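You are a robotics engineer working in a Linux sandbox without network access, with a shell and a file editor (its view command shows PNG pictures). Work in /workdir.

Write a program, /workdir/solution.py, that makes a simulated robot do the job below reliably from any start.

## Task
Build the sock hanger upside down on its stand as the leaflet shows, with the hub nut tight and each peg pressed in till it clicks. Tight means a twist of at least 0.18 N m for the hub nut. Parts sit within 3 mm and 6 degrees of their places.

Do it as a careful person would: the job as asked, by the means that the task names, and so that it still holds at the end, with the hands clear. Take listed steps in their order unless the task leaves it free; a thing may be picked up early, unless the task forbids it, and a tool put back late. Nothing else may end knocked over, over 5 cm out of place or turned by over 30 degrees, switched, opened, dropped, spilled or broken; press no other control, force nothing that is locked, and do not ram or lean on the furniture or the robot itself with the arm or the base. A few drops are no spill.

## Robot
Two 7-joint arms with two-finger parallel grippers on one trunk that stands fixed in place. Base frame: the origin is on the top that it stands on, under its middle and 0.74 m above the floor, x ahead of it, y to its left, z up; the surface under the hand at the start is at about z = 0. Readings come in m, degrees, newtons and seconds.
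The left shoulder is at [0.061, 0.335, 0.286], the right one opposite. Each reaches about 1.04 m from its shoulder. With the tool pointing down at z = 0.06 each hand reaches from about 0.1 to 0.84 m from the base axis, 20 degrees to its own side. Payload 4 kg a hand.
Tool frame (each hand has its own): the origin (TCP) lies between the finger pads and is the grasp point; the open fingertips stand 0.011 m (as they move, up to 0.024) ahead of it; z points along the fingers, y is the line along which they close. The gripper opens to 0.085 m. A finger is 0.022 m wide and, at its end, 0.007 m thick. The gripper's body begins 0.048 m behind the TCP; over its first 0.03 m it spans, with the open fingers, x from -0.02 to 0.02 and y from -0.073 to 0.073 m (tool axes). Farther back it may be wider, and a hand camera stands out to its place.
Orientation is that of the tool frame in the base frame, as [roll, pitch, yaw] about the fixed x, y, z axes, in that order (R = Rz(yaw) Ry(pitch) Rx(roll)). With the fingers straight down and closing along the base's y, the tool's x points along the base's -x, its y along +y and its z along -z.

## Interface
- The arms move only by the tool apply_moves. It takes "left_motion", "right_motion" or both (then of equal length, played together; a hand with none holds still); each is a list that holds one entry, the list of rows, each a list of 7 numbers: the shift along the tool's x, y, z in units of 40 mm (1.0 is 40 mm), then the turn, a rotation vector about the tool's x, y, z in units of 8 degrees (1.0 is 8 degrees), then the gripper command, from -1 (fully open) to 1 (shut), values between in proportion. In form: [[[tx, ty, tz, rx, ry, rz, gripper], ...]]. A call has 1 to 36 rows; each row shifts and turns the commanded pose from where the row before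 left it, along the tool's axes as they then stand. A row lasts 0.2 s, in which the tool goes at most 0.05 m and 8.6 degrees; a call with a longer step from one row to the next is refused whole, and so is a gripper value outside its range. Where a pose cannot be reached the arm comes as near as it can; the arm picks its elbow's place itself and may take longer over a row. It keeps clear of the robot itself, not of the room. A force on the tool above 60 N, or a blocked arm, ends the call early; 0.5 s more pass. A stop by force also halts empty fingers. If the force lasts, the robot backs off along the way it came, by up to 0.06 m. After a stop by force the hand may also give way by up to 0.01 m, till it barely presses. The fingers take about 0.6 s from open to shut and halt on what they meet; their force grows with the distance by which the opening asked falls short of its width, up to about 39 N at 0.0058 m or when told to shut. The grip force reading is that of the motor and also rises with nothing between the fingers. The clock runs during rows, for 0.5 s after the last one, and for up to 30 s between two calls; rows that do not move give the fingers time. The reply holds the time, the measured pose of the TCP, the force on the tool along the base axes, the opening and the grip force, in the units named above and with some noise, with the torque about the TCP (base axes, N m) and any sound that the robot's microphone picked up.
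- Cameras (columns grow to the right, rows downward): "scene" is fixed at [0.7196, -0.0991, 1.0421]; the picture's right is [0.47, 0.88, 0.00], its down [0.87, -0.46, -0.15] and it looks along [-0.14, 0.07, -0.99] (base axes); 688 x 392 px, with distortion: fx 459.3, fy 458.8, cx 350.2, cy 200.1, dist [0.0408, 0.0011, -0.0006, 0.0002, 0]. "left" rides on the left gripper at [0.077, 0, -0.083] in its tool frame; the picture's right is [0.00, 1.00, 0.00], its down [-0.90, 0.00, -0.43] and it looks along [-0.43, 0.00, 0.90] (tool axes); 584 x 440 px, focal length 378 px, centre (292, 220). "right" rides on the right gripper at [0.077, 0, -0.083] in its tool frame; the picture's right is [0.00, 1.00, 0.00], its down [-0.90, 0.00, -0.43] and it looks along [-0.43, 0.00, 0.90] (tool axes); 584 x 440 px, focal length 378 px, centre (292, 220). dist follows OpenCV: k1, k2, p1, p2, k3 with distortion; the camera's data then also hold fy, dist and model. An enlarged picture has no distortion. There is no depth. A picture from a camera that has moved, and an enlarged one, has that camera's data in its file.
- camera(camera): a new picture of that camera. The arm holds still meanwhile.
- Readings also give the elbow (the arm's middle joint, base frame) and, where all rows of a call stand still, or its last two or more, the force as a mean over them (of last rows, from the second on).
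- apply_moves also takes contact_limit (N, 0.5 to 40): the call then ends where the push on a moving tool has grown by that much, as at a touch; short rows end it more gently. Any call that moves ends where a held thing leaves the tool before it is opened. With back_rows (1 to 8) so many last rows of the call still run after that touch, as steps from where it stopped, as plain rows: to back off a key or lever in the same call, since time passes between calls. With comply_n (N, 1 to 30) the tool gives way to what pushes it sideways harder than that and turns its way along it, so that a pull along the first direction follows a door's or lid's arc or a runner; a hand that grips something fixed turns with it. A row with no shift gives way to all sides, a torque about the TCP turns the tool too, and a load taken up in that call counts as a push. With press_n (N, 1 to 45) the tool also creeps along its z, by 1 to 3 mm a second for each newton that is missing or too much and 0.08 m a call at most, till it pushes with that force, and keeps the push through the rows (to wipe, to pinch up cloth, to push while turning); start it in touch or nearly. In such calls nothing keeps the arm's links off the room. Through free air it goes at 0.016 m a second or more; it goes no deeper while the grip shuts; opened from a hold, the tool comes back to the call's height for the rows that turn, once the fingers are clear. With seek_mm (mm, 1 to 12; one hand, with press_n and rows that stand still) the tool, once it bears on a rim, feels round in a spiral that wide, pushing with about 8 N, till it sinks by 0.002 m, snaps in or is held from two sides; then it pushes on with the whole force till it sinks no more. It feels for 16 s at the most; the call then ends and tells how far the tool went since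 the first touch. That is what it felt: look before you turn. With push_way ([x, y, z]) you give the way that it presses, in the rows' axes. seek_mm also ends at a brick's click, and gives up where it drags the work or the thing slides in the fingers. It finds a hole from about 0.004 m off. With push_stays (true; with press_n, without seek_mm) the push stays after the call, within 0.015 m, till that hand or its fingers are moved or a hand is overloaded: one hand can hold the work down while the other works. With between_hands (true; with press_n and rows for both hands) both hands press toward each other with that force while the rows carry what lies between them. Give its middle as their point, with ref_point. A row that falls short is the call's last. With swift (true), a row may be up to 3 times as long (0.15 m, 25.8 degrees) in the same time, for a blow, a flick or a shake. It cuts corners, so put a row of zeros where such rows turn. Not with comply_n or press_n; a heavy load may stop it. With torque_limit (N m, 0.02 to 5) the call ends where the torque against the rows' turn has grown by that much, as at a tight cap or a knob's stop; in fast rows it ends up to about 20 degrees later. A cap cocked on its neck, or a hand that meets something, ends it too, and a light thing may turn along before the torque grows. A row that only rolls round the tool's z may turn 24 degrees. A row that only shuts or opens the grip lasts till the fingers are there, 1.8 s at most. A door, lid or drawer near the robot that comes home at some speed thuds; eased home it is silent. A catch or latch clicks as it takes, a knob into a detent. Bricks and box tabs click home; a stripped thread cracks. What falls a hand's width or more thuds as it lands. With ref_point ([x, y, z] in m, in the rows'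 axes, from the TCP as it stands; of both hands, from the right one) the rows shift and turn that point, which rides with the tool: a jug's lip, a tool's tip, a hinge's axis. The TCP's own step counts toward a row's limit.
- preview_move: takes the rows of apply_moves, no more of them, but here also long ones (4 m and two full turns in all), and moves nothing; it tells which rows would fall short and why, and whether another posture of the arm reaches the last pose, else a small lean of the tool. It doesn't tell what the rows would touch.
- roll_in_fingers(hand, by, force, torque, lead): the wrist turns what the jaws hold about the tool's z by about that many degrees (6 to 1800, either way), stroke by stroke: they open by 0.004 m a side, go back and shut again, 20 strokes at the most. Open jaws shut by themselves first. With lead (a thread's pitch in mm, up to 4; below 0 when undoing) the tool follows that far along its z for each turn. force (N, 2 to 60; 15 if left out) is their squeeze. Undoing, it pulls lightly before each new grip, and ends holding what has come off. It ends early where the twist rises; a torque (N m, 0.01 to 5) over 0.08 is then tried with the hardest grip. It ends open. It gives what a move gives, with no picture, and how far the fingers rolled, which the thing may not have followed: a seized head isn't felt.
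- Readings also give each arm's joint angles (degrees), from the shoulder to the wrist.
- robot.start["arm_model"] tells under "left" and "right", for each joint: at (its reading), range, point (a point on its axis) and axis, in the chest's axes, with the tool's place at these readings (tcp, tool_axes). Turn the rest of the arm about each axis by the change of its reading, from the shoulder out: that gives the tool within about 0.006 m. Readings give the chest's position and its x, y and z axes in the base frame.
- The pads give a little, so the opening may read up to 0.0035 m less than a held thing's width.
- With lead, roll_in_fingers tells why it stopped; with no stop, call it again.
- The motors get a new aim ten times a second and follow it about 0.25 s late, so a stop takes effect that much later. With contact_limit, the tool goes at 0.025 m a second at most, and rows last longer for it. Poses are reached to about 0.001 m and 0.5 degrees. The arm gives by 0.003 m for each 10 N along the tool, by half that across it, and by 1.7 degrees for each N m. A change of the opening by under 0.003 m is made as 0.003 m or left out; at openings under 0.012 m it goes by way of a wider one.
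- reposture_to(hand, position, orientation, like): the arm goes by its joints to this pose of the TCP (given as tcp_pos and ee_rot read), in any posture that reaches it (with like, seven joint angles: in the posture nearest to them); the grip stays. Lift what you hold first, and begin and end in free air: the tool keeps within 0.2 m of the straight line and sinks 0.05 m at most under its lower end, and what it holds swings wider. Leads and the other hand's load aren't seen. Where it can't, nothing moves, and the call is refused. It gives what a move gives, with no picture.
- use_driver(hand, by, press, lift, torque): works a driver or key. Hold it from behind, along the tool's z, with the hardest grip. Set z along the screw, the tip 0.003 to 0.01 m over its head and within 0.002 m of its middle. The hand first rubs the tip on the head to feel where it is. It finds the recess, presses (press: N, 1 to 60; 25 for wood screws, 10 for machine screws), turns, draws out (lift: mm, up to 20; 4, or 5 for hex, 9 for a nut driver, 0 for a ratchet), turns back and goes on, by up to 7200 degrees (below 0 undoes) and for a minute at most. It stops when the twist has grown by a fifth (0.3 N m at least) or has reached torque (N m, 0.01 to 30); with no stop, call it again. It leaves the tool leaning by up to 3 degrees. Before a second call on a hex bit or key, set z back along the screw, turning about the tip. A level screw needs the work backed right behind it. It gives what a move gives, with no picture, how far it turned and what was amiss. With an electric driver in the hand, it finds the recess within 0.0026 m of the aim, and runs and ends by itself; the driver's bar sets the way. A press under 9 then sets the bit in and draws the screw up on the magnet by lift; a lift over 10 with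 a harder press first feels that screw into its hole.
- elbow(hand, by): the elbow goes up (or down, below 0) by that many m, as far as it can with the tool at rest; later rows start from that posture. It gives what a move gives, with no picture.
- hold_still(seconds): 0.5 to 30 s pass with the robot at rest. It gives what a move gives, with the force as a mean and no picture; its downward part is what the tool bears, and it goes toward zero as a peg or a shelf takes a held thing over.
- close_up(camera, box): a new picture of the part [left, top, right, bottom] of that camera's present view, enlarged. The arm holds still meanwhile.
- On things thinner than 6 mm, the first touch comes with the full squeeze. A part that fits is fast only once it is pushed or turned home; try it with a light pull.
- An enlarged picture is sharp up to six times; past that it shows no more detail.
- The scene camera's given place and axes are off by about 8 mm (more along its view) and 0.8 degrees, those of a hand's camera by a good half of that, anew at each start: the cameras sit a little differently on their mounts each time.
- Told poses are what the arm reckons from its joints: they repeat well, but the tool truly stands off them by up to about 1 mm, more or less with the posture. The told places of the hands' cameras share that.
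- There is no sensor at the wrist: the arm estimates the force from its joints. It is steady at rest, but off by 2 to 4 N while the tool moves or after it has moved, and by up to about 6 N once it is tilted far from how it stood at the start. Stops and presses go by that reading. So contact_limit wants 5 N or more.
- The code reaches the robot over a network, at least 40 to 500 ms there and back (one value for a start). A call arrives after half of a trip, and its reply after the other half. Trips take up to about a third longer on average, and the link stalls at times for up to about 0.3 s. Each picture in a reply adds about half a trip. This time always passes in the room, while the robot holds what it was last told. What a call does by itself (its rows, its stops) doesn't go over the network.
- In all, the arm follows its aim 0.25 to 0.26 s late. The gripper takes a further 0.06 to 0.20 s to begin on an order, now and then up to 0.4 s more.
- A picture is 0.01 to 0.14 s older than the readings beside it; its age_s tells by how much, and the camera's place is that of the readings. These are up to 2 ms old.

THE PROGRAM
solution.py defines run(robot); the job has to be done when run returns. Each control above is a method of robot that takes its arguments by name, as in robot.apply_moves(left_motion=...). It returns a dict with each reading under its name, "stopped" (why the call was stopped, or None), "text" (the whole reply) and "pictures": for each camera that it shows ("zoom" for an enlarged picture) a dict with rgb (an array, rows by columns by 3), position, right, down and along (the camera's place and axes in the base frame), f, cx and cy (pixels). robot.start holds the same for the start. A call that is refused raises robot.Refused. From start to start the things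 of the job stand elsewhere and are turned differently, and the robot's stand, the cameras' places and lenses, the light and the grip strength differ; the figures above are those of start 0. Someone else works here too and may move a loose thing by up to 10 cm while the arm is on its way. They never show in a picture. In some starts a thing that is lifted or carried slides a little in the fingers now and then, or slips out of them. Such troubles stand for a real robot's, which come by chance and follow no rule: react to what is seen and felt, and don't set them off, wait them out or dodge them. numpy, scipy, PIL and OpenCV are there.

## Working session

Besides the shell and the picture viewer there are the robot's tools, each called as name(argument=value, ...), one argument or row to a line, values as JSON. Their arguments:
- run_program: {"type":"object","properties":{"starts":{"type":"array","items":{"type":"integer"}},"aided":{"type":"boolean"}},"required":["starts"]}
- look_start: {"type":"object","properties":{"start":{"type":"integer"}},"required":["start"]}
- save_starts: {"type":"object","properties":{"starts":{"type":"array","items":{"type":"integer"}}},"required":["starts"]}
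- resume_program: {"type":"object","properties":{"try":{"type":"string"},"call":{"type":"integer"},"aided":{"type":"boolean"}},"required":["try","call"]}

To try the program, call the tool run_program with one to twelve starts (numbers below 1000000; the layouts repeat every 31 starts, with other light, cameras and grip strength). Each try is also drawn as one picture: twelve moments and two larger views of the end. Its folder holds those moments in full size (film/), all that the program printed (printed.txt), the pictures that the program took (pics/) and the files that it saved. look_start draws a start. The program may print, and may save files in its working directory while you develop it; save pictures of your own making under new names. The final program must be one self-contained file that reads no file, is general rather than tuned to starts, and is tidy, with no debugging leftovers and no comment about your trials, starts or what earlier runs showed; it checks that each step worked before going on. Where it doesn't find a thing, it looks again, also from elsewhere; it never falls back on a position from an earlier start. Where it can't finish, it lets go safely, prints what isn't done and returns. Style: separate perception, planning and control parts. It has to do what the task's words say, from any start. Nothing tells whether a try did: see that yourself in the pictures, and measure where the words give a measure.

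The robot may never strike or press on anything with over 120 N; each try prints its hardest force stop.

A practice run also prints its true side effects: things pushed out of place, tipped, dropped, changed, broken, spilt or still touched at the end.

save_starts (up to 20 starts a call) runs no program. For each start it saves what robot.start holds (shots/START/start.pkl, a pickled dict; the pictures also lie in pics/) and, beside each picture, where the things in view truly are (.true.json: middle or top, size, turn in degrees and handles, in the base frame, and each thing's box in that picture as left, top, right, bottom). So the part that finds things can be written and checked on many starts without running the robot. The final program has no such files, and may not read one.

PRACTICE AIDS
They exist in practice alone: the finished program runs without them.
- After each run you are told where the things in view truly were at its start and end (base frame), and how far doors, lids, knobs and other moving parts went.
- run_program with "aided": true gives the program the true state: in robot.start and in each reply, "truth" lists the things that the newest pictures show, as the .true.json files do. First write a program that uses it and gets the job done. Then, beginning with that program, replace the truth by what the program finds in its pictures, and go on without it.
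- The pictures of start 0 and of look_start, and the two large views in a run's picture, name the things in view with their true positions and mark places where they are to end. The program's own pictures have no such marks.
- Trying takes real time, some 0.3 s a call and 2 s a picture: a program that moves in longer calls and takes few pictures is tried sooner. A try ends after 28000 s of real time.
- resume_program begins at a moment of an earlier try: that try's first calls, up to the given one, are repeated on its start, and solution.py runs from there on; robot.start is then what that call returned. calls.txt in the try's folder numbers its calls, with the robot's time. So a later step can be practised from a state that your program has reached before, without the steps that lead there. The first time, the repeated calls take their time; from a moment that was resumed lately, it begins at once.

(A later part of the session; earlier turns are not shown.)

```bash
cd /workdir; cat src/b_models.py; cat src/c_perception.py
```

```text
# =============================================================================
# Models of the kit, of what stands around it and of the gripper (tables in mm)
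# =============================================================================

# The board's origin is on the table under the hub; its x runs toward the two peg rails.
BOARD_TOP, STAND_TOP = 12 * MM, 76 * MM
SLAB = box(-350, 350, -165, 165, 0, 12)
RAILS = [box(x - 13, x + 13, -111, 134, 12, 23.5) for x in (185.3, 250.3)]
WALLS = [apply(turn("z", 45), wall) for wall in fourfold(box(36.3, 130, -6, 6, 12, 76))]
BOARD = Shape([SLAB] + RAILS + WALLS, spacing=5 * MM)
GROUND = Solid([box(-2000, 2000, -2000, 2000, -50, 0), SLAB] + RAILS)
STAND = Solid(WALLS + [lathe((38, 12), (38, 87), sides=8), lathe((4.5, 76), (4.5, 95.5), sides=8)])
HUB_ON_BOARD = shift(z=STAND_TOP) @ turn("z", 45)
HUB_PLAY = 4.9  # how far the hub can turn in its stand, either way

# The hub's origin is the middle of its disc's top; its x runs through a pin.
HUB = Shape([lathe((36, -4.5), (36, 0), sides=48), lathe((4, 0), (4, 18.5), (3, 19.5), sides=12)]
            + fourfold(box(10.7, 23.8, 10.7, 23.8, 0, 9.2))
            + fourfold(lathe((3, 0), (3, 10), (2, 11), x=21, sides=12)), spacing=1.5 * MM)

# The leaflet's origin is the middle of its lower edge; it leans back along its y.
SHEET_ON_LEAFLET = shift(z=4 * MM) @ turn("x", 60)
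SHEET = apply(SHEET_ON_LEAFLET, box(-210, 210, 0, 300, -1, 0))
EASEL = Solid([np.vstack([SHEET, box(-210, 210, 0, 193, 0, 1)])])
PRINTED_STROKES = np.array([(77, 113, 175, 15), (175, 113, 77, 15), (-90, 43, 45, 75), (-55, 120, 7, 23),
                            (-93, 178, -7, 205), (-72, 218, -32, 165), (-201, 8, 201, 8), (-201, 140, 201, 140),
                            (-201, 8, -201, 271), (-100, 8, -100, 271), (201, 8, 201, 271)]) * MM

# An arm's x runs outward, from its pin hole to its middle and outer peg holes.
PIN_HOLE, MIDDLE_HOLE, OUTER_HOLE = -50.7, -3.6, 46.4
ARM_BODY = box(-60.5, 60.5, -10, 10, -6, 6)
ARM_ON_HUB = shift(x=(21 - PIN_HOLE) * MM, z=6 * MM)

# The nut's origin is the middle of its underside.
NUT_ON_HUB, NUT_ON_STUD = shift(z=12 * MM), shift(z=19 * MM)
THREAD_PITCH_MM = 1.25

# A peg's z runs from its jaws to its stem; its flat flanks face along y.
PEG_HALF_LENGTH, PEG_COLLAR, PEG_STEM = 33.5 * MM, 24.4 * MM, 9.1 * MM
PEG_BODY = np.array([(sx * half, sy * 6.05, z) for half, z in ((3.1, -33.5), (5.75, -22.9), (8, 21.4))
                     for sx in (-1, 1) for sy in (-1, 1)]) * MM


@dataclass(frozen=True, eq=False)
class Kind:
    """A kind of part.

    footprint: length and width of its patch of colour from above.
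    lies: its resting poses in a level frame at that patch's middle, x along its length.
    grips: tool poses in its own frame with which it can be fitted, the best first.
    width: its width between the jaws in such a grip.
    leeway: how far (m, degrees) a hold may be from such a grip.
    """

    name: str
    count: int
    shape: Shape
    solid: Solid
    footprint: tuple
    lies: tuple
    grips: tuple
    width: float
    leeway: tuple


def peg_kind(name):
    return Kind(name, 4,
                Shape([PEG_BODY, lathe((8.25, 21.4), (8.25, 24.4)),
                       lathe((2.9, 24.4), (2.9, 32.7), (2.1, 33.5), sides=16)]),
                Solid([PEG_BODY, lathe((8.4, 21.4), (8.4, 24.4), sides=8), box(-2.9, 2.9, -2.9, 2.9, 24.4, 33.5)]),
                footprint=(61 * MM, 13 * MM),
                lies=tuple(turn("z", end) @ turn("y", 87) @ turn("z", roll) @ shift(z=2 * MM)
                           for end in (0, 180) for roll in (0, 90)),
                grips=tuple(shift(z=depth * MM) @ turn("z", flip)
                            for depth in (-33.5, -27, -37.5, -41.5, -20, -8) for flip in (0, 180)),
                width=12.1 * MM, leeway=(12 * MM, 20))


ARM = Kind("arm", 4, Shape([ARM_BODY], [(x, 0, 6, 3.55, 1) for x in (PIN_HOLE, MIDDLE_HOLE, OUTER_HOLE)]),
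           Solid([ARM_BODY]), footprint=(121 * MM, 20 * MM), lies=(SAME, turn("z", 180), turn("x", 90)),
           grips=tuple(tool_down((x * MM, 0, 20.5 * MM), 180) for x in (0, 12, -8)),
           width=20 * MM, leeway=(10 * MM, 18))
NUT = Kind("hub nut", 1,
           Shape([lathe((29, 0), (29, 2.2), sides=48), lathe((14, 2.2), (14, 19), (12, 21), sides=32)]),
           Solid([lathe((30, 0), (30, 2.2), sides=8), lathe((14.5, 2.2), (14.5, 21), sides=8)]),
           footprint=(58 * MM, 58 * MM), lies=(shift(z=-6 * MM), turn("x", 180) @ shift(z=-13 * MM)),
           grips=tuple(tool_down((0, 0, 28.5 * MM), yaw) for yaw in range(0, 360, 45)),
           width=28 * MM, leeway=(2 * MM, 4))
YELLOW_PEG, RED_PEG = peg_kind("yellow peg"), peg_kind("red peg")
KINDS = (ARM, NUT, YELLOW_PEG, RED_PEG)
PEG_HOLES = {YELLOW_PEG: MIDDLE_HOLE * MM, RED_PEG: OUTER_HOLE * MM}


@dataclass(eq=False)
class Part:
    kind: Kind
    pose: np.ndarray
    score: float = 1.0

    def solid(self):
        return self.kind.solid.at(self.pose)

    def level_frame(self):
        """A level frame at the part's middle, x along its length."""
        place = self.pose @ inverse(self.kind.lies[0])
        return flat_pose(place[:3, 3], yaw_of(place[:3, 0]))


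@dataclass(eq=False)
class Load:
    """A part between the jaws: its pose in the tool's frame and the width at which it is held."""

    kind: Kind
    in_hand: np.ndarray
    width: float


def arm_seat(hub, index):
    return hub @ turn("z", 90 * index) @ ARM_ON_HUB


def peg_seat(arm, kind):
    return arm @ shift(x=PEG_HOLES[kind], z=6 * MM + PEG_COLLAR) @ turn("x", 180)


def seat_on(hub, kind, index):
    """Where a part belongs in the finished hanger."""
    if kind is NUT:
        return hub @ NUT_ON_HUB
    return arm_seat(hub, index) if kind is ARM else peg_seat(arm_seat(hub, index), kind)


HANGER = Solid.union([kind.solid.at(seat_on(SAME, kind, index)) for kind in KINDS for index in range(kind.count)])
CROSS = Shape([apply(arm_seat(SAME, index), ARM_BODY) for index in range(4)], spacing=2 * MM)

TRUNK = Solid([lathe((75, 0), (75, 500), sides=8)])
FULL_OPENING = 85 * MM
CAMERA_ON_TOOL = pose((0.077, 0, -0.083), np.column_stack([(0, 1, 0), (-0.9027, 0, -0.4303), (-0.4303, 0, 0.9027)]))
FINGERS = slice(10)


def fingertip(opening):
    """How far the fingertips stand ahead of the TCP."""
    return float(np.sqrt((57.5 * MM) ** 2 - (opening / 2 - 5.5 * MM) ** 2)) - 32.8 * MM


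def gripper(opening):
    return gripper_for_mm(round(opening / MM))


@lru_cache(maxsize=None)
def gripper_for_mm(opening):
    """The fingers with their links, then the gripper's body, the wrist and the camera."""
    y, z = opening / 2, fingertip(opening * MM) / MM
    crank = np.radians(33.8) - np.arcsin((y - 5) / 57.1)
    knee_y, knee_z = 30.6 + 31.8 * np.cos(crank), -83.4 + 31.8 * np.sin(crank)
    one_side = [prism(11, (y, z), (y + 7, z), (y + 7, z - 38), (y, z - 38)),
                prism(10, (y + 7, z - 5.5), (y + 11, z - 5.5), (y + 14, z - 9), (y + 14, z - 38), (y + 7, z - 38)),
                prism(13.5, (y + 2, z - 38), (y + 14, z - 36), (y + 30, z - 46), (y + 32, z - 56), (y + 2, z - 50)),
                prism(13.5, (y + 20, z - 50), (y + 32, z - 49), (knee_y + 8, knee_z), (knee_y, knee_z - 8),
                      (knee_y - 8, knee_z)),
                prism(19.5, (y + 2, z - 40), (y + 13, z - 42), (19, -78), (7, -78))]
    return Solid([body * [1, side, 1] for body in one_side for side in (1, -1)]
                 + [box(-20, 20, -37, 37, -78, -48), box(-14, 14, -62, 62, -92, -72),
                    lathe((44, -140), (42, -78), sides=8), lathe((60, -360), (52, -140), sides=8),
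                    box(40, 98, -25, 25, -120, -78)])


# =============================================================================
# Perception
# =============================================================================

class View:
    """A picture, its camera, and the fingers that stand in it."""

    def __init__(self, picture, correction=SAME, opening=None):
        self.tones = picture["rgb"].astype(np.float32)
        axes = np.column_stack([picture[key] for key in ("right", "down", "along")])
        self.told = pose(picture["position"], Rotation.from_matrix(axes).as_matrix())
        self.pose = self.told @ correction
        self.focal = np.array([picture["f"], picture.get("fy", picture["f"])])
        self.centre = np.array([picture["cx"], picture["cy"]]) - 0.5
        self.dist = np.array(picture.get("dist", np.zeros(5)), float)
        self.tool = self.told @ inverse(CAMERA_ON_TOOL)
        self.fingers = [] if opening is None else [gripper(opening).some(FINGERS).at(self.tool)]

    @property
    def eye(self):
        return self.pose[:3, 3]

    def pixels(self, local):
        """Pixels of points given in the camera's axes."""
        x, y = np.moveaxis(local[..., :2] / np.maximum(local[..., 2:], 0.01), -1, 0)
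        k1, k2, p1, p2, k3 = self.dist
        r2 = x * x + y * y
        radial = 1 + r2 * (k1 + r2 * (k2 + r2 * k3))
        return np.stack([x * radial + 2 * p1 * x * y + p2 * (r2 + 2 * x * x),
                         y * radial + p1 * (r2 + 2 * y * y) + 2 * p2 * x * y], axis=-1) * self.focal + self.centre

    def project(self, points):
        return self.pixels(apply(inverse(self.pose), points))

    def contains(self, pixels, margin=0):
        size = np.array(self.tones.shape[1::-1])
        return ((pixels >= margin) & (pixels <= size - 1 - margin)).all(axis=-1)

    def shows(self, points, hidden_by=()):
        points = np.reshape(points, (-1, 3))
        seen = self.contains(self.project(points), 3)
        for solid in self.fingers + list(hidden_by):
            seen &= ~solid.hides(points, self.eye)
        return seen

    def open_area(self, hidden_by):
        """Mask of the picture: 1 where none of the solids stands in the way."""
        mask = np.ones(self.tones.shape[:2], np.float32)
        for solid in self.fingers + list(hidden_by):
            for corners in self.project(solid.corners):
                cv2.fillConvexPoly(mask, cv2.convexHull(np.clip(corners, -1e4, 1e4).astype(np.int32)), 0)
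        return mask


def sample(image, pixels):
    """Values of an image at a two-dimensional table of pixels; 0 outside it."""
    return cv2.remap(image, pixels.astype(np.float32), None, cv2.INTER_LINEAR)


class Plan:
    """A level rectangle of the room, drawn to scale from one view."""

    def __init__(self, view, place, half_length, half_width, step):
        self.place, self.step = place @ shift(-half_length, -half_width), step
        columns, rows = np.meshgrid(np.arange(0, 2 * half_length, step), np.arange(0, 2 * half_width, step))
        self.pixels = view.project(apply(self.place, np.dstack([columns, rows, np.zeros_like(rows)])))

    def draw(self, image):
        return sample(image, self.pixels)

    def pose_at(self, row, column, yaw=0.0):
        return self.place @ shift(column * self.step, row * self.step) @ turn("z", yaw)


# ----- Fitting models to the edges in pictures -----

def find_edges(view, pixels, normals, reach):
    """Offset along each normal of the clearest colour step within reach (px), and its strength."""
    blur = max(0.8, reach / 10)
    half = int(reach + 3 * blur) + 1
    steps = np.arange(-half, half + 1)
    along = normals[:, ::-1] * [1, -1]
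    limit = np.array(view.tones.shape[1::-1]) - 1
    profile = np.mean([sample(view.tones, np.clip((pixels + along * side * blur)[:, None]
                                                  + normals[:, None] * steps[:, None], 0, limit))
                       for side in (-1.5, -0.5, 0.5, 1.5)], axis=0)
    slope = gaussian_filter1d(profile, blur, axis=1, order=1) * blur * 2.5 / (profile.mean(axis=1, keepdims=True) + 30)
    grey = slope.mean(axis=2, keepdims=True)
    strength = np.sqrt(grey[..., 0] ** 2 + 3 * ((slope - grey) ** 2).sum(axis=2))
    inner, offsets = strength[:, 1:-1], steps[1:-1]
    peak = (inner >= strength[:, :-2]) & (inner >= strength[:, 2:]) & (np.abs(offsets) <= reach)
    best = (np.sqrt(inner) * np.exp(-0.5 * (offsets / reach) ** 2) * peak).argmax(axis=1)
    rows = np.arange(len(best))
    before, at, after = (strength[rows, best + k] for k in range(3))
    fine = np.clip(0.5 * (before - after) / np.minimum(before - 2 * at + after, -1e-9), -0.5, 0.5)
    return offsets[best] + fine, at * peak[rows, best]


class Sight:
    """The edges of one shape as they should show in one view, and the picture's edges near them."""

    def __init__(self, view, shape, hidden_by=()):
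        self.view, self.shape, self.hidden_by = view, shape, hidden_by

    def lay_out(self, local):
        """Takes the shape's pose in the camera's axes; returns the pixels of its edges."""
        points, ways = self.shape.visible_edges(inverse(local)[:3, 3])
        seen = self.view.shows(apply(self.view.pose @ local, points), self.hidden_by)
        self.points = points[seen]
        pixels = self.view.pixels(apply(local, self.points))
        ahead = self.view.pixels(apply(local, self.points + ways[seen] * 0.1 * MM))
        self.normals = unit(ahead - pixels)[:, ::-1] * [1, -1]
        return pixels

    def match(self, local, reach):
        pixels = self.lay_out(local)
        self.found, self.strength, self.slack = pixels, np.zeros(0), np.zeros(0)
        if len(pixels):
            reach = float(np.clip(reach * self.view.focal[0] / max(local[2, 3], 0.05), 2.0, 80.0))
            offsets, self.strength = find_edges(self.view, pixels, self.normals, reach)
            self.found, self.slack = pixels + self.normals * offsets[:, None], np.full(len(pixels), reach / 4)

    def misses(self, local):
        return ((self.view.pixels(apply(local, self.points)) - self.found) * self.normals).sum(axis=1)


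def fit_edges(sights, locals_of, spread, reaches):
    """Finds the parameters, about 0 within spread, that bring the shapes onto their edges.

    locals_of gives each shape's pose in its camera's axes; reaches (mm) narrow the search step
    by step. Returns the parameters and the share of the expected edges that were found.
    """
    spread = np.asarray(spread, float)
    x = np.zeros(len(spread))

    def misses(values):
        return np.concatenate([sight.misses(local) for sight, local in zip(sights, locals_of(values))])

    for reach in reaches:
        for sight, local in zip(sights, locals_of(x)):
            sight.match(local, reach * MM)
        strength = np.concatenate([sight.strength for sight in sights])
        slack = np.concatenate([sight.slack for sight in sights])
        if len(strength) < 25:
            return x, 0.0
        base = misses(x)
        slopes = np.column_stack([(misses(x + way * spread * 1e-3) - base) / 1e-3 for way in np.eye(len(x))])
        trust, step = np.minimum(strength / 0.25, 1) ** 2 / (4 * slack) ** 2, np.zeros(len(x))
        for leniency in (4, 2, 1.4, 1, 1, 1):
            weights = trust / (1 + ((base + slopes @ step) / (slack * leniency)) ** 2) ** 2
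            step = -np.linalg.solve(slopes.T @ (slopes * weights[:, None]) + np.eye(len(x)),
                                    slopes.T @ (weights * base) + x / spread)
        x = x + step * spread
    return x, float(((np.abs(misses(x)) < 2 * slack) * np.minimum(strength / 0.15, 1)).mean())


NEAR, FINE = (6, 4.5, 3, 2, 1.5, 1, 0.7, 0.5), (3, 2, 1.5, 1, 0.7, 0.5, 0.5)


def fit_pose(views, shape, guess, spread, reaches=FINE, hidden_by=(), axes=None):
    """Fits a pose near guess. spread holds three shifts (mm) and three turns, along the given
    axes or else the shape's own. Returns the pose and its score."""
    about = guess if axes is None else pose(guess[:3, 3], axes[:3, :3])
    rest = inverse(about) @ guess
    lefts = [inverse(view.pose) @ about for view in views]
    x, score = fit_edges([Sight(view, shape, hidden_by) for view in views],
                         lambda values: [left @ twist(values) @ rest for left in lefts],
                         np.maximum(spread, 1e-3) * [MM, MM, MM, 1, 1, 1], reaches)
    return about @ twist(x) @ rest, score


def search_pose(view, shape, guess, half_range, step, yaws=(0,), hidden_by=()):
    """Of the level shifts and turns of guess, the one whose edges the picture supports best."""
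    local = inverse(view.pose) @ guess
    sight = Sight(view, shape, hidden_by)
    if not len(sight.lay_out(local)):
        return guess
    blur = max(1.0, 0.6 * step * view.focal[0] / local[2, 3])
    smooth = cv2.GaussianBlur(np.log(view.tones + 20), (0, 0), blur)
    slope_x, slope_y = (cv2.Sobel(smooth, cv2.CV_32F, *order, scale=blur / 3.2) for order in ((1, 0), (0, 1)))
    offsets = np.arange(-half_range, half_range + step / 2, step)
    shifts = np.array(list(itertools.product(offsets, offsets, [0.0])))
    best, best_support = guess, -1.0
    for yaw in yaws:
        pixels = view.project(apply(guess @ turn("z", yaw), sight.points) + shifts[:, None])
        across = sample(slope_x, pixels) * sight.normals[:, :1] + sample(slope_y, pixels) * sight.normals[:, 1:]
        support = np.sqrt(np.minimum(np.linalg.norm(across, axis=2), 0.6)).mean(axis=1)
        if support.max() > best_support:
            best, best_support = pose(shifts[support.argmax()]) @ guess @ turn("z", yaw), support.max()
    return best


# ----- The board, the leaflet and the cameras' true places -----

def bar_kernel(length, width, border, yaw, step):
    """Filter for a turned rectangle: the means over it and over a border round it."""
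    half = int(np.hypot(length / 2 + border, width / 2 + border) / step) + 1
    y, x = np.mgrid[-half:half + 1, -half:half + 1] * step
    cos, sin = heading(yaw)[:2]
    outside = np.maximum(np.abs(x * cos + y * sin) - length / 2, np.abs(y * cos - x * sin) - width / 2)
    inner = ramp(outside, step / 2, -step / 2)
    outer = ramp(outside, border + step / 2, border - step / 2) - inner
    return (inner / inner.sum()).astype(np.float32), (outer / outer.sum()).astype(np.float32)


def find_board(view):
    """The brown board on the pale table, from the scene camera. Returns its pose and score."""
    plan = Plan(view, shift(0.5, 0, BOARD_TOP), 0.7, 0.8, 8 * MM)
    warmth = plan.draw(np.log((view.tones[..., 0] + 8) / (view.tones[..., 1] + 8)).clip(-0.1, 0.4))
    best, best_support = None, -1.0
    for yaw in range(0, 180, 3):
        inner, outer = bar_kernel(0.70, 0.33, 0.03, yaw, plan.step)
        support = cv2.filter2D(warmth, -1, inner - outer, borderType=cv2.BORDER_CONSTANT)
        if support.max() > best_support:
            best, best_support = plan.pose_at(*np.unravel_index(support.argmax(), support.shape), yaw), support.max()
    return max((fit_pose([view], BOARD, best @ shift(z=-BOARD_TOP) @ turn("z", flip), (15, 15, 12, 0.7, 0.7, 3),
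                         (20, 14, 10, 7, 5, 4, 3)) for flip in (0, 180)), key=lambda fit: fit[1])


def find_leaflet(view, board):
    """The printed sheet that leans behind the board. Returns its pose and score."""
    light = np.log(view.tones.mean(axis=2) + 20)
    paper = cv2.morphologyEx(light, cv2.MORPH_CLOSE, np.ones((9, 9), np.uint8))
    ink = ramp(paper - light, 0.04, 0.5) * ramp(paper - np.percentile(light, 80), -0.9, -0.5)
    ink = (ink * view.open_area([BOARD.solid.at(board)])).astype(np.float32)
    strokes = np.linspace(PRINTED_STROKES[:, :2], PRINTED_STROKES[:, 2:], 14).reshape(-1, 2)
    strokes = apply(SHEET_ON_LEAFLET, np.column_stack([strokes, np.zeros(len(strokes))]))

    def best_of(places, blur):
        evidence = cv2.GaussianBlur(ink, (0, 0), blur) - cv2.GaussianBlur(ink, (0, 0), 4 * blur)
        support = sample(evidence, view.project([apply(place, strokes) for place in places])).mean(axis=1)
        return places[support.argmax()], float(support.max())

    rough, _ = best_of([board @ turn("z", side) @ flat_pose((x, y, 0), yaw) for side in (0, 180)
                        for yaw in range(-15, 16, 3) for x in np.arange(-0.25, 0.25, 0.012)
                        for y in np.arange(0.165, 0.32, 0.012)], 2.0)
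    steps = np.arange(-0.012, 0.013, 0.003)
    return best_of([rough @ flat_pose((x, y, 0), yaw) for x in steps for y in steps for yaw in range(-3, 4)], 1.0)


def calibrate(views, board):
    """Fits a hand camera's place on its mount to several views of the stand.

    Returns the camera's correction, the poses of board and hub, and the score.
    """
    hub = search_pose(views[0], HUB, board @ HUB_ON_BOARD, 32 * MM, 2 * MM)
    board = flat_pose([*hub[:2, 3], 0], yaw_of(board[:3, 0]))
    sights = [Sight(view, shape) for view in views for shape in (BOARD, HUB)]
    lefts = [inverse(view.told) for view in views]

    def unpack(x):
        placed = board @ flat_pose(x[6:9], x[9])
        return twist(x[:6]), placed, placed @ HUB_ON_BOARD @ flat_pose((x[10], x[11], 0), x[12])

    def locals_of(x):
        correction, *placed = unpack(x)
        return [inverse(correction) @ left @ place for left in lefts for place in placed]

    spread = [5 * MM] * 3 + [0.6] * 3 + [6 * MM, 6 * MM, 3 * MM, 1.0] + [0.5 * MM, 0.5 * MM, 2.0]
    x, score = fit_edges(sights, locals_of, spread, (16, 12, 9, 6, 4, 3, 2, 1.5, 1, 0.7))
    return (*unpack(x), score)


# ----- Loose parts -----

def colour_maps(tones, on_board):
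    """For each kind of part, how much each pixel has its colour, from 0 to 1.

    The lit wood of the board serves to take out the colour cast of light and camera.
    """
    chroma, brightness = -np.diff(np.log(tones + 6), axis=2), tones.max(axis=2)
    wood = chroma[on_board & (brightness > 100)]
    if len(wood) > 500:
        chroma = chroma - np.median(wood, axis=0) + np.float32((0.35, 0.5))
    warm, sunny, lit = chroma[..., 0], chroma[..., 1], ramp(brightness, 22, 36)
    golden = sunny + 0.14 * ramp(brightness, 190, 250)
    return {ARM: lit * ramp(warm, -0.04, -0.2) * ramp(sunny, 0.55, 0.4),
            NUT: ramp(brightness, 60, 100) * ramp(np.hypot(warm - 0.12, sunny - 0.17), 0.28, 0.18),
            YELLOW_PEG: lit * ramp(golden - 1.9 * warm, 0.08, 0.22) * ramp(golden, 0.38, 0.5) * ramp(warm, -0.1, 0),
            RED_PEG: lit * ramp(warm - sunny, 0.12, 0.35) * ramp(sunny, 0.6, 0.45)}


def find_bars(patch, footprint, step):
    """Rectangles of the given size in a map of one colour, as (row, column, yaw, support)."""
    length, width = np.divide(footprint, step)
    _, labels, stats, _ = cv2.connectedComponentsWithStats((patch > 0.4).astype(np.uint8))
    patch = patch * ((stats[labels, cv2.CC_STAT_AREA] < 6 * length * width) | (labels == 0))
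    yaws = range(0, 180, 6)
    supports = np.array([cv2.filter2D(patch, -1, inner - 0.5 * outer, borderType=cv2.BORDER_CONSTANT)
                         for inner, outer in (bar_kernel(*footprint, 5 * MM, yaw, step) for yaw in yaws)])
    best = supports.max(axis=0)
    peaks = np.argwhere((best > 0.33) & (best >= cv2.dilate(best, np.ones((3, 3)))))
    unclaimed, bars = patch.copy(), []
    for row, column in sorted(peaks, key=lambda peak: -best[tuple(peak)]):
        yaw = yaws[supports[:, row, column].argmax()]
        outline = cv2.boxPoints(((float(column), float(row)), (length + 2, width + 1), yaw)).round().astype(np.int32)
        inside = cv2.fillConvexPoly(np.zeros(patch.shape, np.uint8), outline, 1) > 0
        if unclaimed[inside].sum() > 0.6 * patch[inside].sum():
            bars.append((row, column, yaw, float(best[row, column])))
            unclaimed[inside] = 0
    return bars


def find_discs(patch, tones, usable, step):
    """White discs of the nut's size, lighter than what lies round them, as (row, column, yaw, support)."""
    half = int(34 * MM / step)
    y, x = np.mgrid[-half:half + 1, -half:half + 1] * step
    radius = np.hypot(x, y) + 1e-9
    disc = (radius < 26 * MM) / np.float32((radius < 26 * MM).sum())
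    light = cv2.GaussianBlur(np.log(tones[..., 2] + 20), (0, 0), 0.8)
    slope_x, slope_y = (cv2.Sobel(light, cv2.CV_32F, *order) for order in ((1, 0), (0, 1)))
    weight = cv2.erode(usable, np.ones((5, 5))) / (np.hypot(slope_x, slope_y) + 0.15)
    rims = []
    for yaw in range(0, 360, 45):
        arc = np.exp(-0.5 * ((radius - 29 * MM) / (1.5 * MM)) ** 2)
        arc *= np.abs(wrap(np.degrees(np.arctan2(y, x)) - yaw)) <= 22.5
        cos, sin = heading(yaw)[:2]
        rims.append(-cv2.filter2D((slope_x * cos + slope_y * sin) * weight, -1, arc / arc.sum()))
    support = np.sort(rims, axis=0)[1:5].mean(axis=0) * ramp(cv2.filter2D(patch, -1, disc), 0.4, 0.8)
    peaks = (support > 0.45) & (support >= cv2.dilate(support, np.ones((half, half))))
    return [(row, column, 0.0, float(support[row, column])) for row, column in np.argwhere(peaks)]


def find_parts(view, board, hidden_by, fitted=(), level=19 * MM):
    """Rough places of the loose parts in a view, taken to have their middles on the given level."""
    plan = Plan(view, board @ shift(y=0.04, z=level), 0.52, 0.3, 2 * MM)
    tones = plan.draw(cv2.GaussianBlur(view.tones, (0, 0), max(0.5, 0.6 * MM * view.focal[0] / view.eye[2])))
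    usable = plan.draw(view.open_area(hidden_by))
    on_board = plan.draw(view.open_area([Solid([SLAB]).at(board)])) < 0.5
    parts = []
    for kind, colour in colour_maps(tones, on_board & (usable > 0.5)).items():
        patch = colour * usable * plan.draw(view.open_area([part.solid() for part in fitted if part.kind is kind]))
        hits = find_discs(patch, tones, usable, plan.step) if kind is NUT else find_bars(patch, kind.footprint, plan.step)
        parts += [Part(kind, plan.pose_at(row, column, yaw) @ kind.lies[0], support) for row, column, yaw, support in hits]
    return parts


def free_fall(solid, ground):
    """How far a solid could drop; below 0 where it is sunk into the ground."""
    gap = ground.gap(solid)
    if gap < -3 * MM:
        return gap
    for drop in np.arange(3, 20, 3) * MM:
        lowered = ground.gap(solid.at(shift(z=-drop)))
        if lowered < min(gap, 0) - 1 * MM:
            return drop + lowered
    return 18 * MM


def locate(views, rough, ground, hidden_by=()):
    """Tries the ways in which a roughly placed part may lie, fits the best and sets it on the ground."""
    kind, level, eye = rough.kind, rough.level_frame(), views[0].eye
    ground = ground.near(level[:3, 3], 0.15)
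    # A peg is so slim that its size in the picture tells its height only roughly.
    doubt = 10 * MM if kind in PEG_HOLES else 4 * MM

    def lifted(place, rise):
        return pose((place[:3, 3] - eye) * rise / (place[2, 3] - eye[2])) @ place

    slides = [slide for slide in sorted(range(-48, 49, 8), key=abs) if abs(slide) * MM < 0.4 * kind.footprint[0]]
    rounds = [[lifted(level @ shift(x=slide * MM), rise * MM) for rise in (0, -11)] for slide in slides]
    rounds.insert(1, [lifted(level, -2 * MM) @ turn(axis, tip) for axis in "xy" for tip in (15, -15)])
    best, best_merit = rough.pose, -1.0
    for places in rounds:
        for place, lie in itertools.product(places, kind.lies):
            fitted, score = fit_pose(views, kind.shape, place @ lie, (4, 4, 4, 8, 8, 6), NEAR, hidden_by, level)
            fall = free_fall(kind.solid.at(fitted), ground)
            merit = score - 0.7 * ramp(fall, -4 * MM, -12 * MM) - 0.4 * ramp(fall, doubt, doubt + 8 * MM)
            if merit > best_merit:
                best, best_merit = fitted, merit
        if best_merit > (0.9 if kind is ARM else 0.74):
            break
    best, score = fit_pose(views, kind.shape, best, (3, 3, 3, 6, 6, 6), FINE, hidden_by)
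    fall = free_fall(kind.solid.at(best), ground)
    return Part(kind, lifted(best, -fall) if -6 * MM < fall < doubt + 3 * MM else best, score)


def fit_load(view, tool, load):
    """Where a held part sits in the jaws, allowing for its having slid. Returns the load and its score."""
    def edge_count(place):
        return len(Sight(view, load.kind.shape).lay_out(inverse(view.pose) @ place))

    enough_edges = 0.75 * edge_count(tool @ load.in_hand) + 1
    pads = shift(z=fingertip(load.width) - 6 * MM)
    slides = [(0, 0, 0)] + [(x, z, 0) for x in (0, -4, 4) for z in (0, 5, -5)]
    slides += itertools.product((0, -8, 8), (0, 8, -8), (-12, 12, -26, 26))
    best, best_score = load.in_hand, -1.0
    for count, (x, z, pitch) in enumerate(slides):
        guess = pads @ shift(x=x * MM, z=z * MM) @ turn("y", pitch) @ inverse(pads) @ load.in_hand
        fitted, score = fit_pose([view], load.kind.shape, tool @ guess, (3, 0.8, 3, 1, 6, 1),
                                 NEAR if count else FINE, axes=tool)
        score *= min(edge_count(fitted) / enough_edges, 1)
        if score > best_score + 0.04:
            best, best_score = inverse(tool) @ fitted, score
        if count and best_score > 0.64:
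            break
    return Load(load.kind, best, load.width), best_score
```

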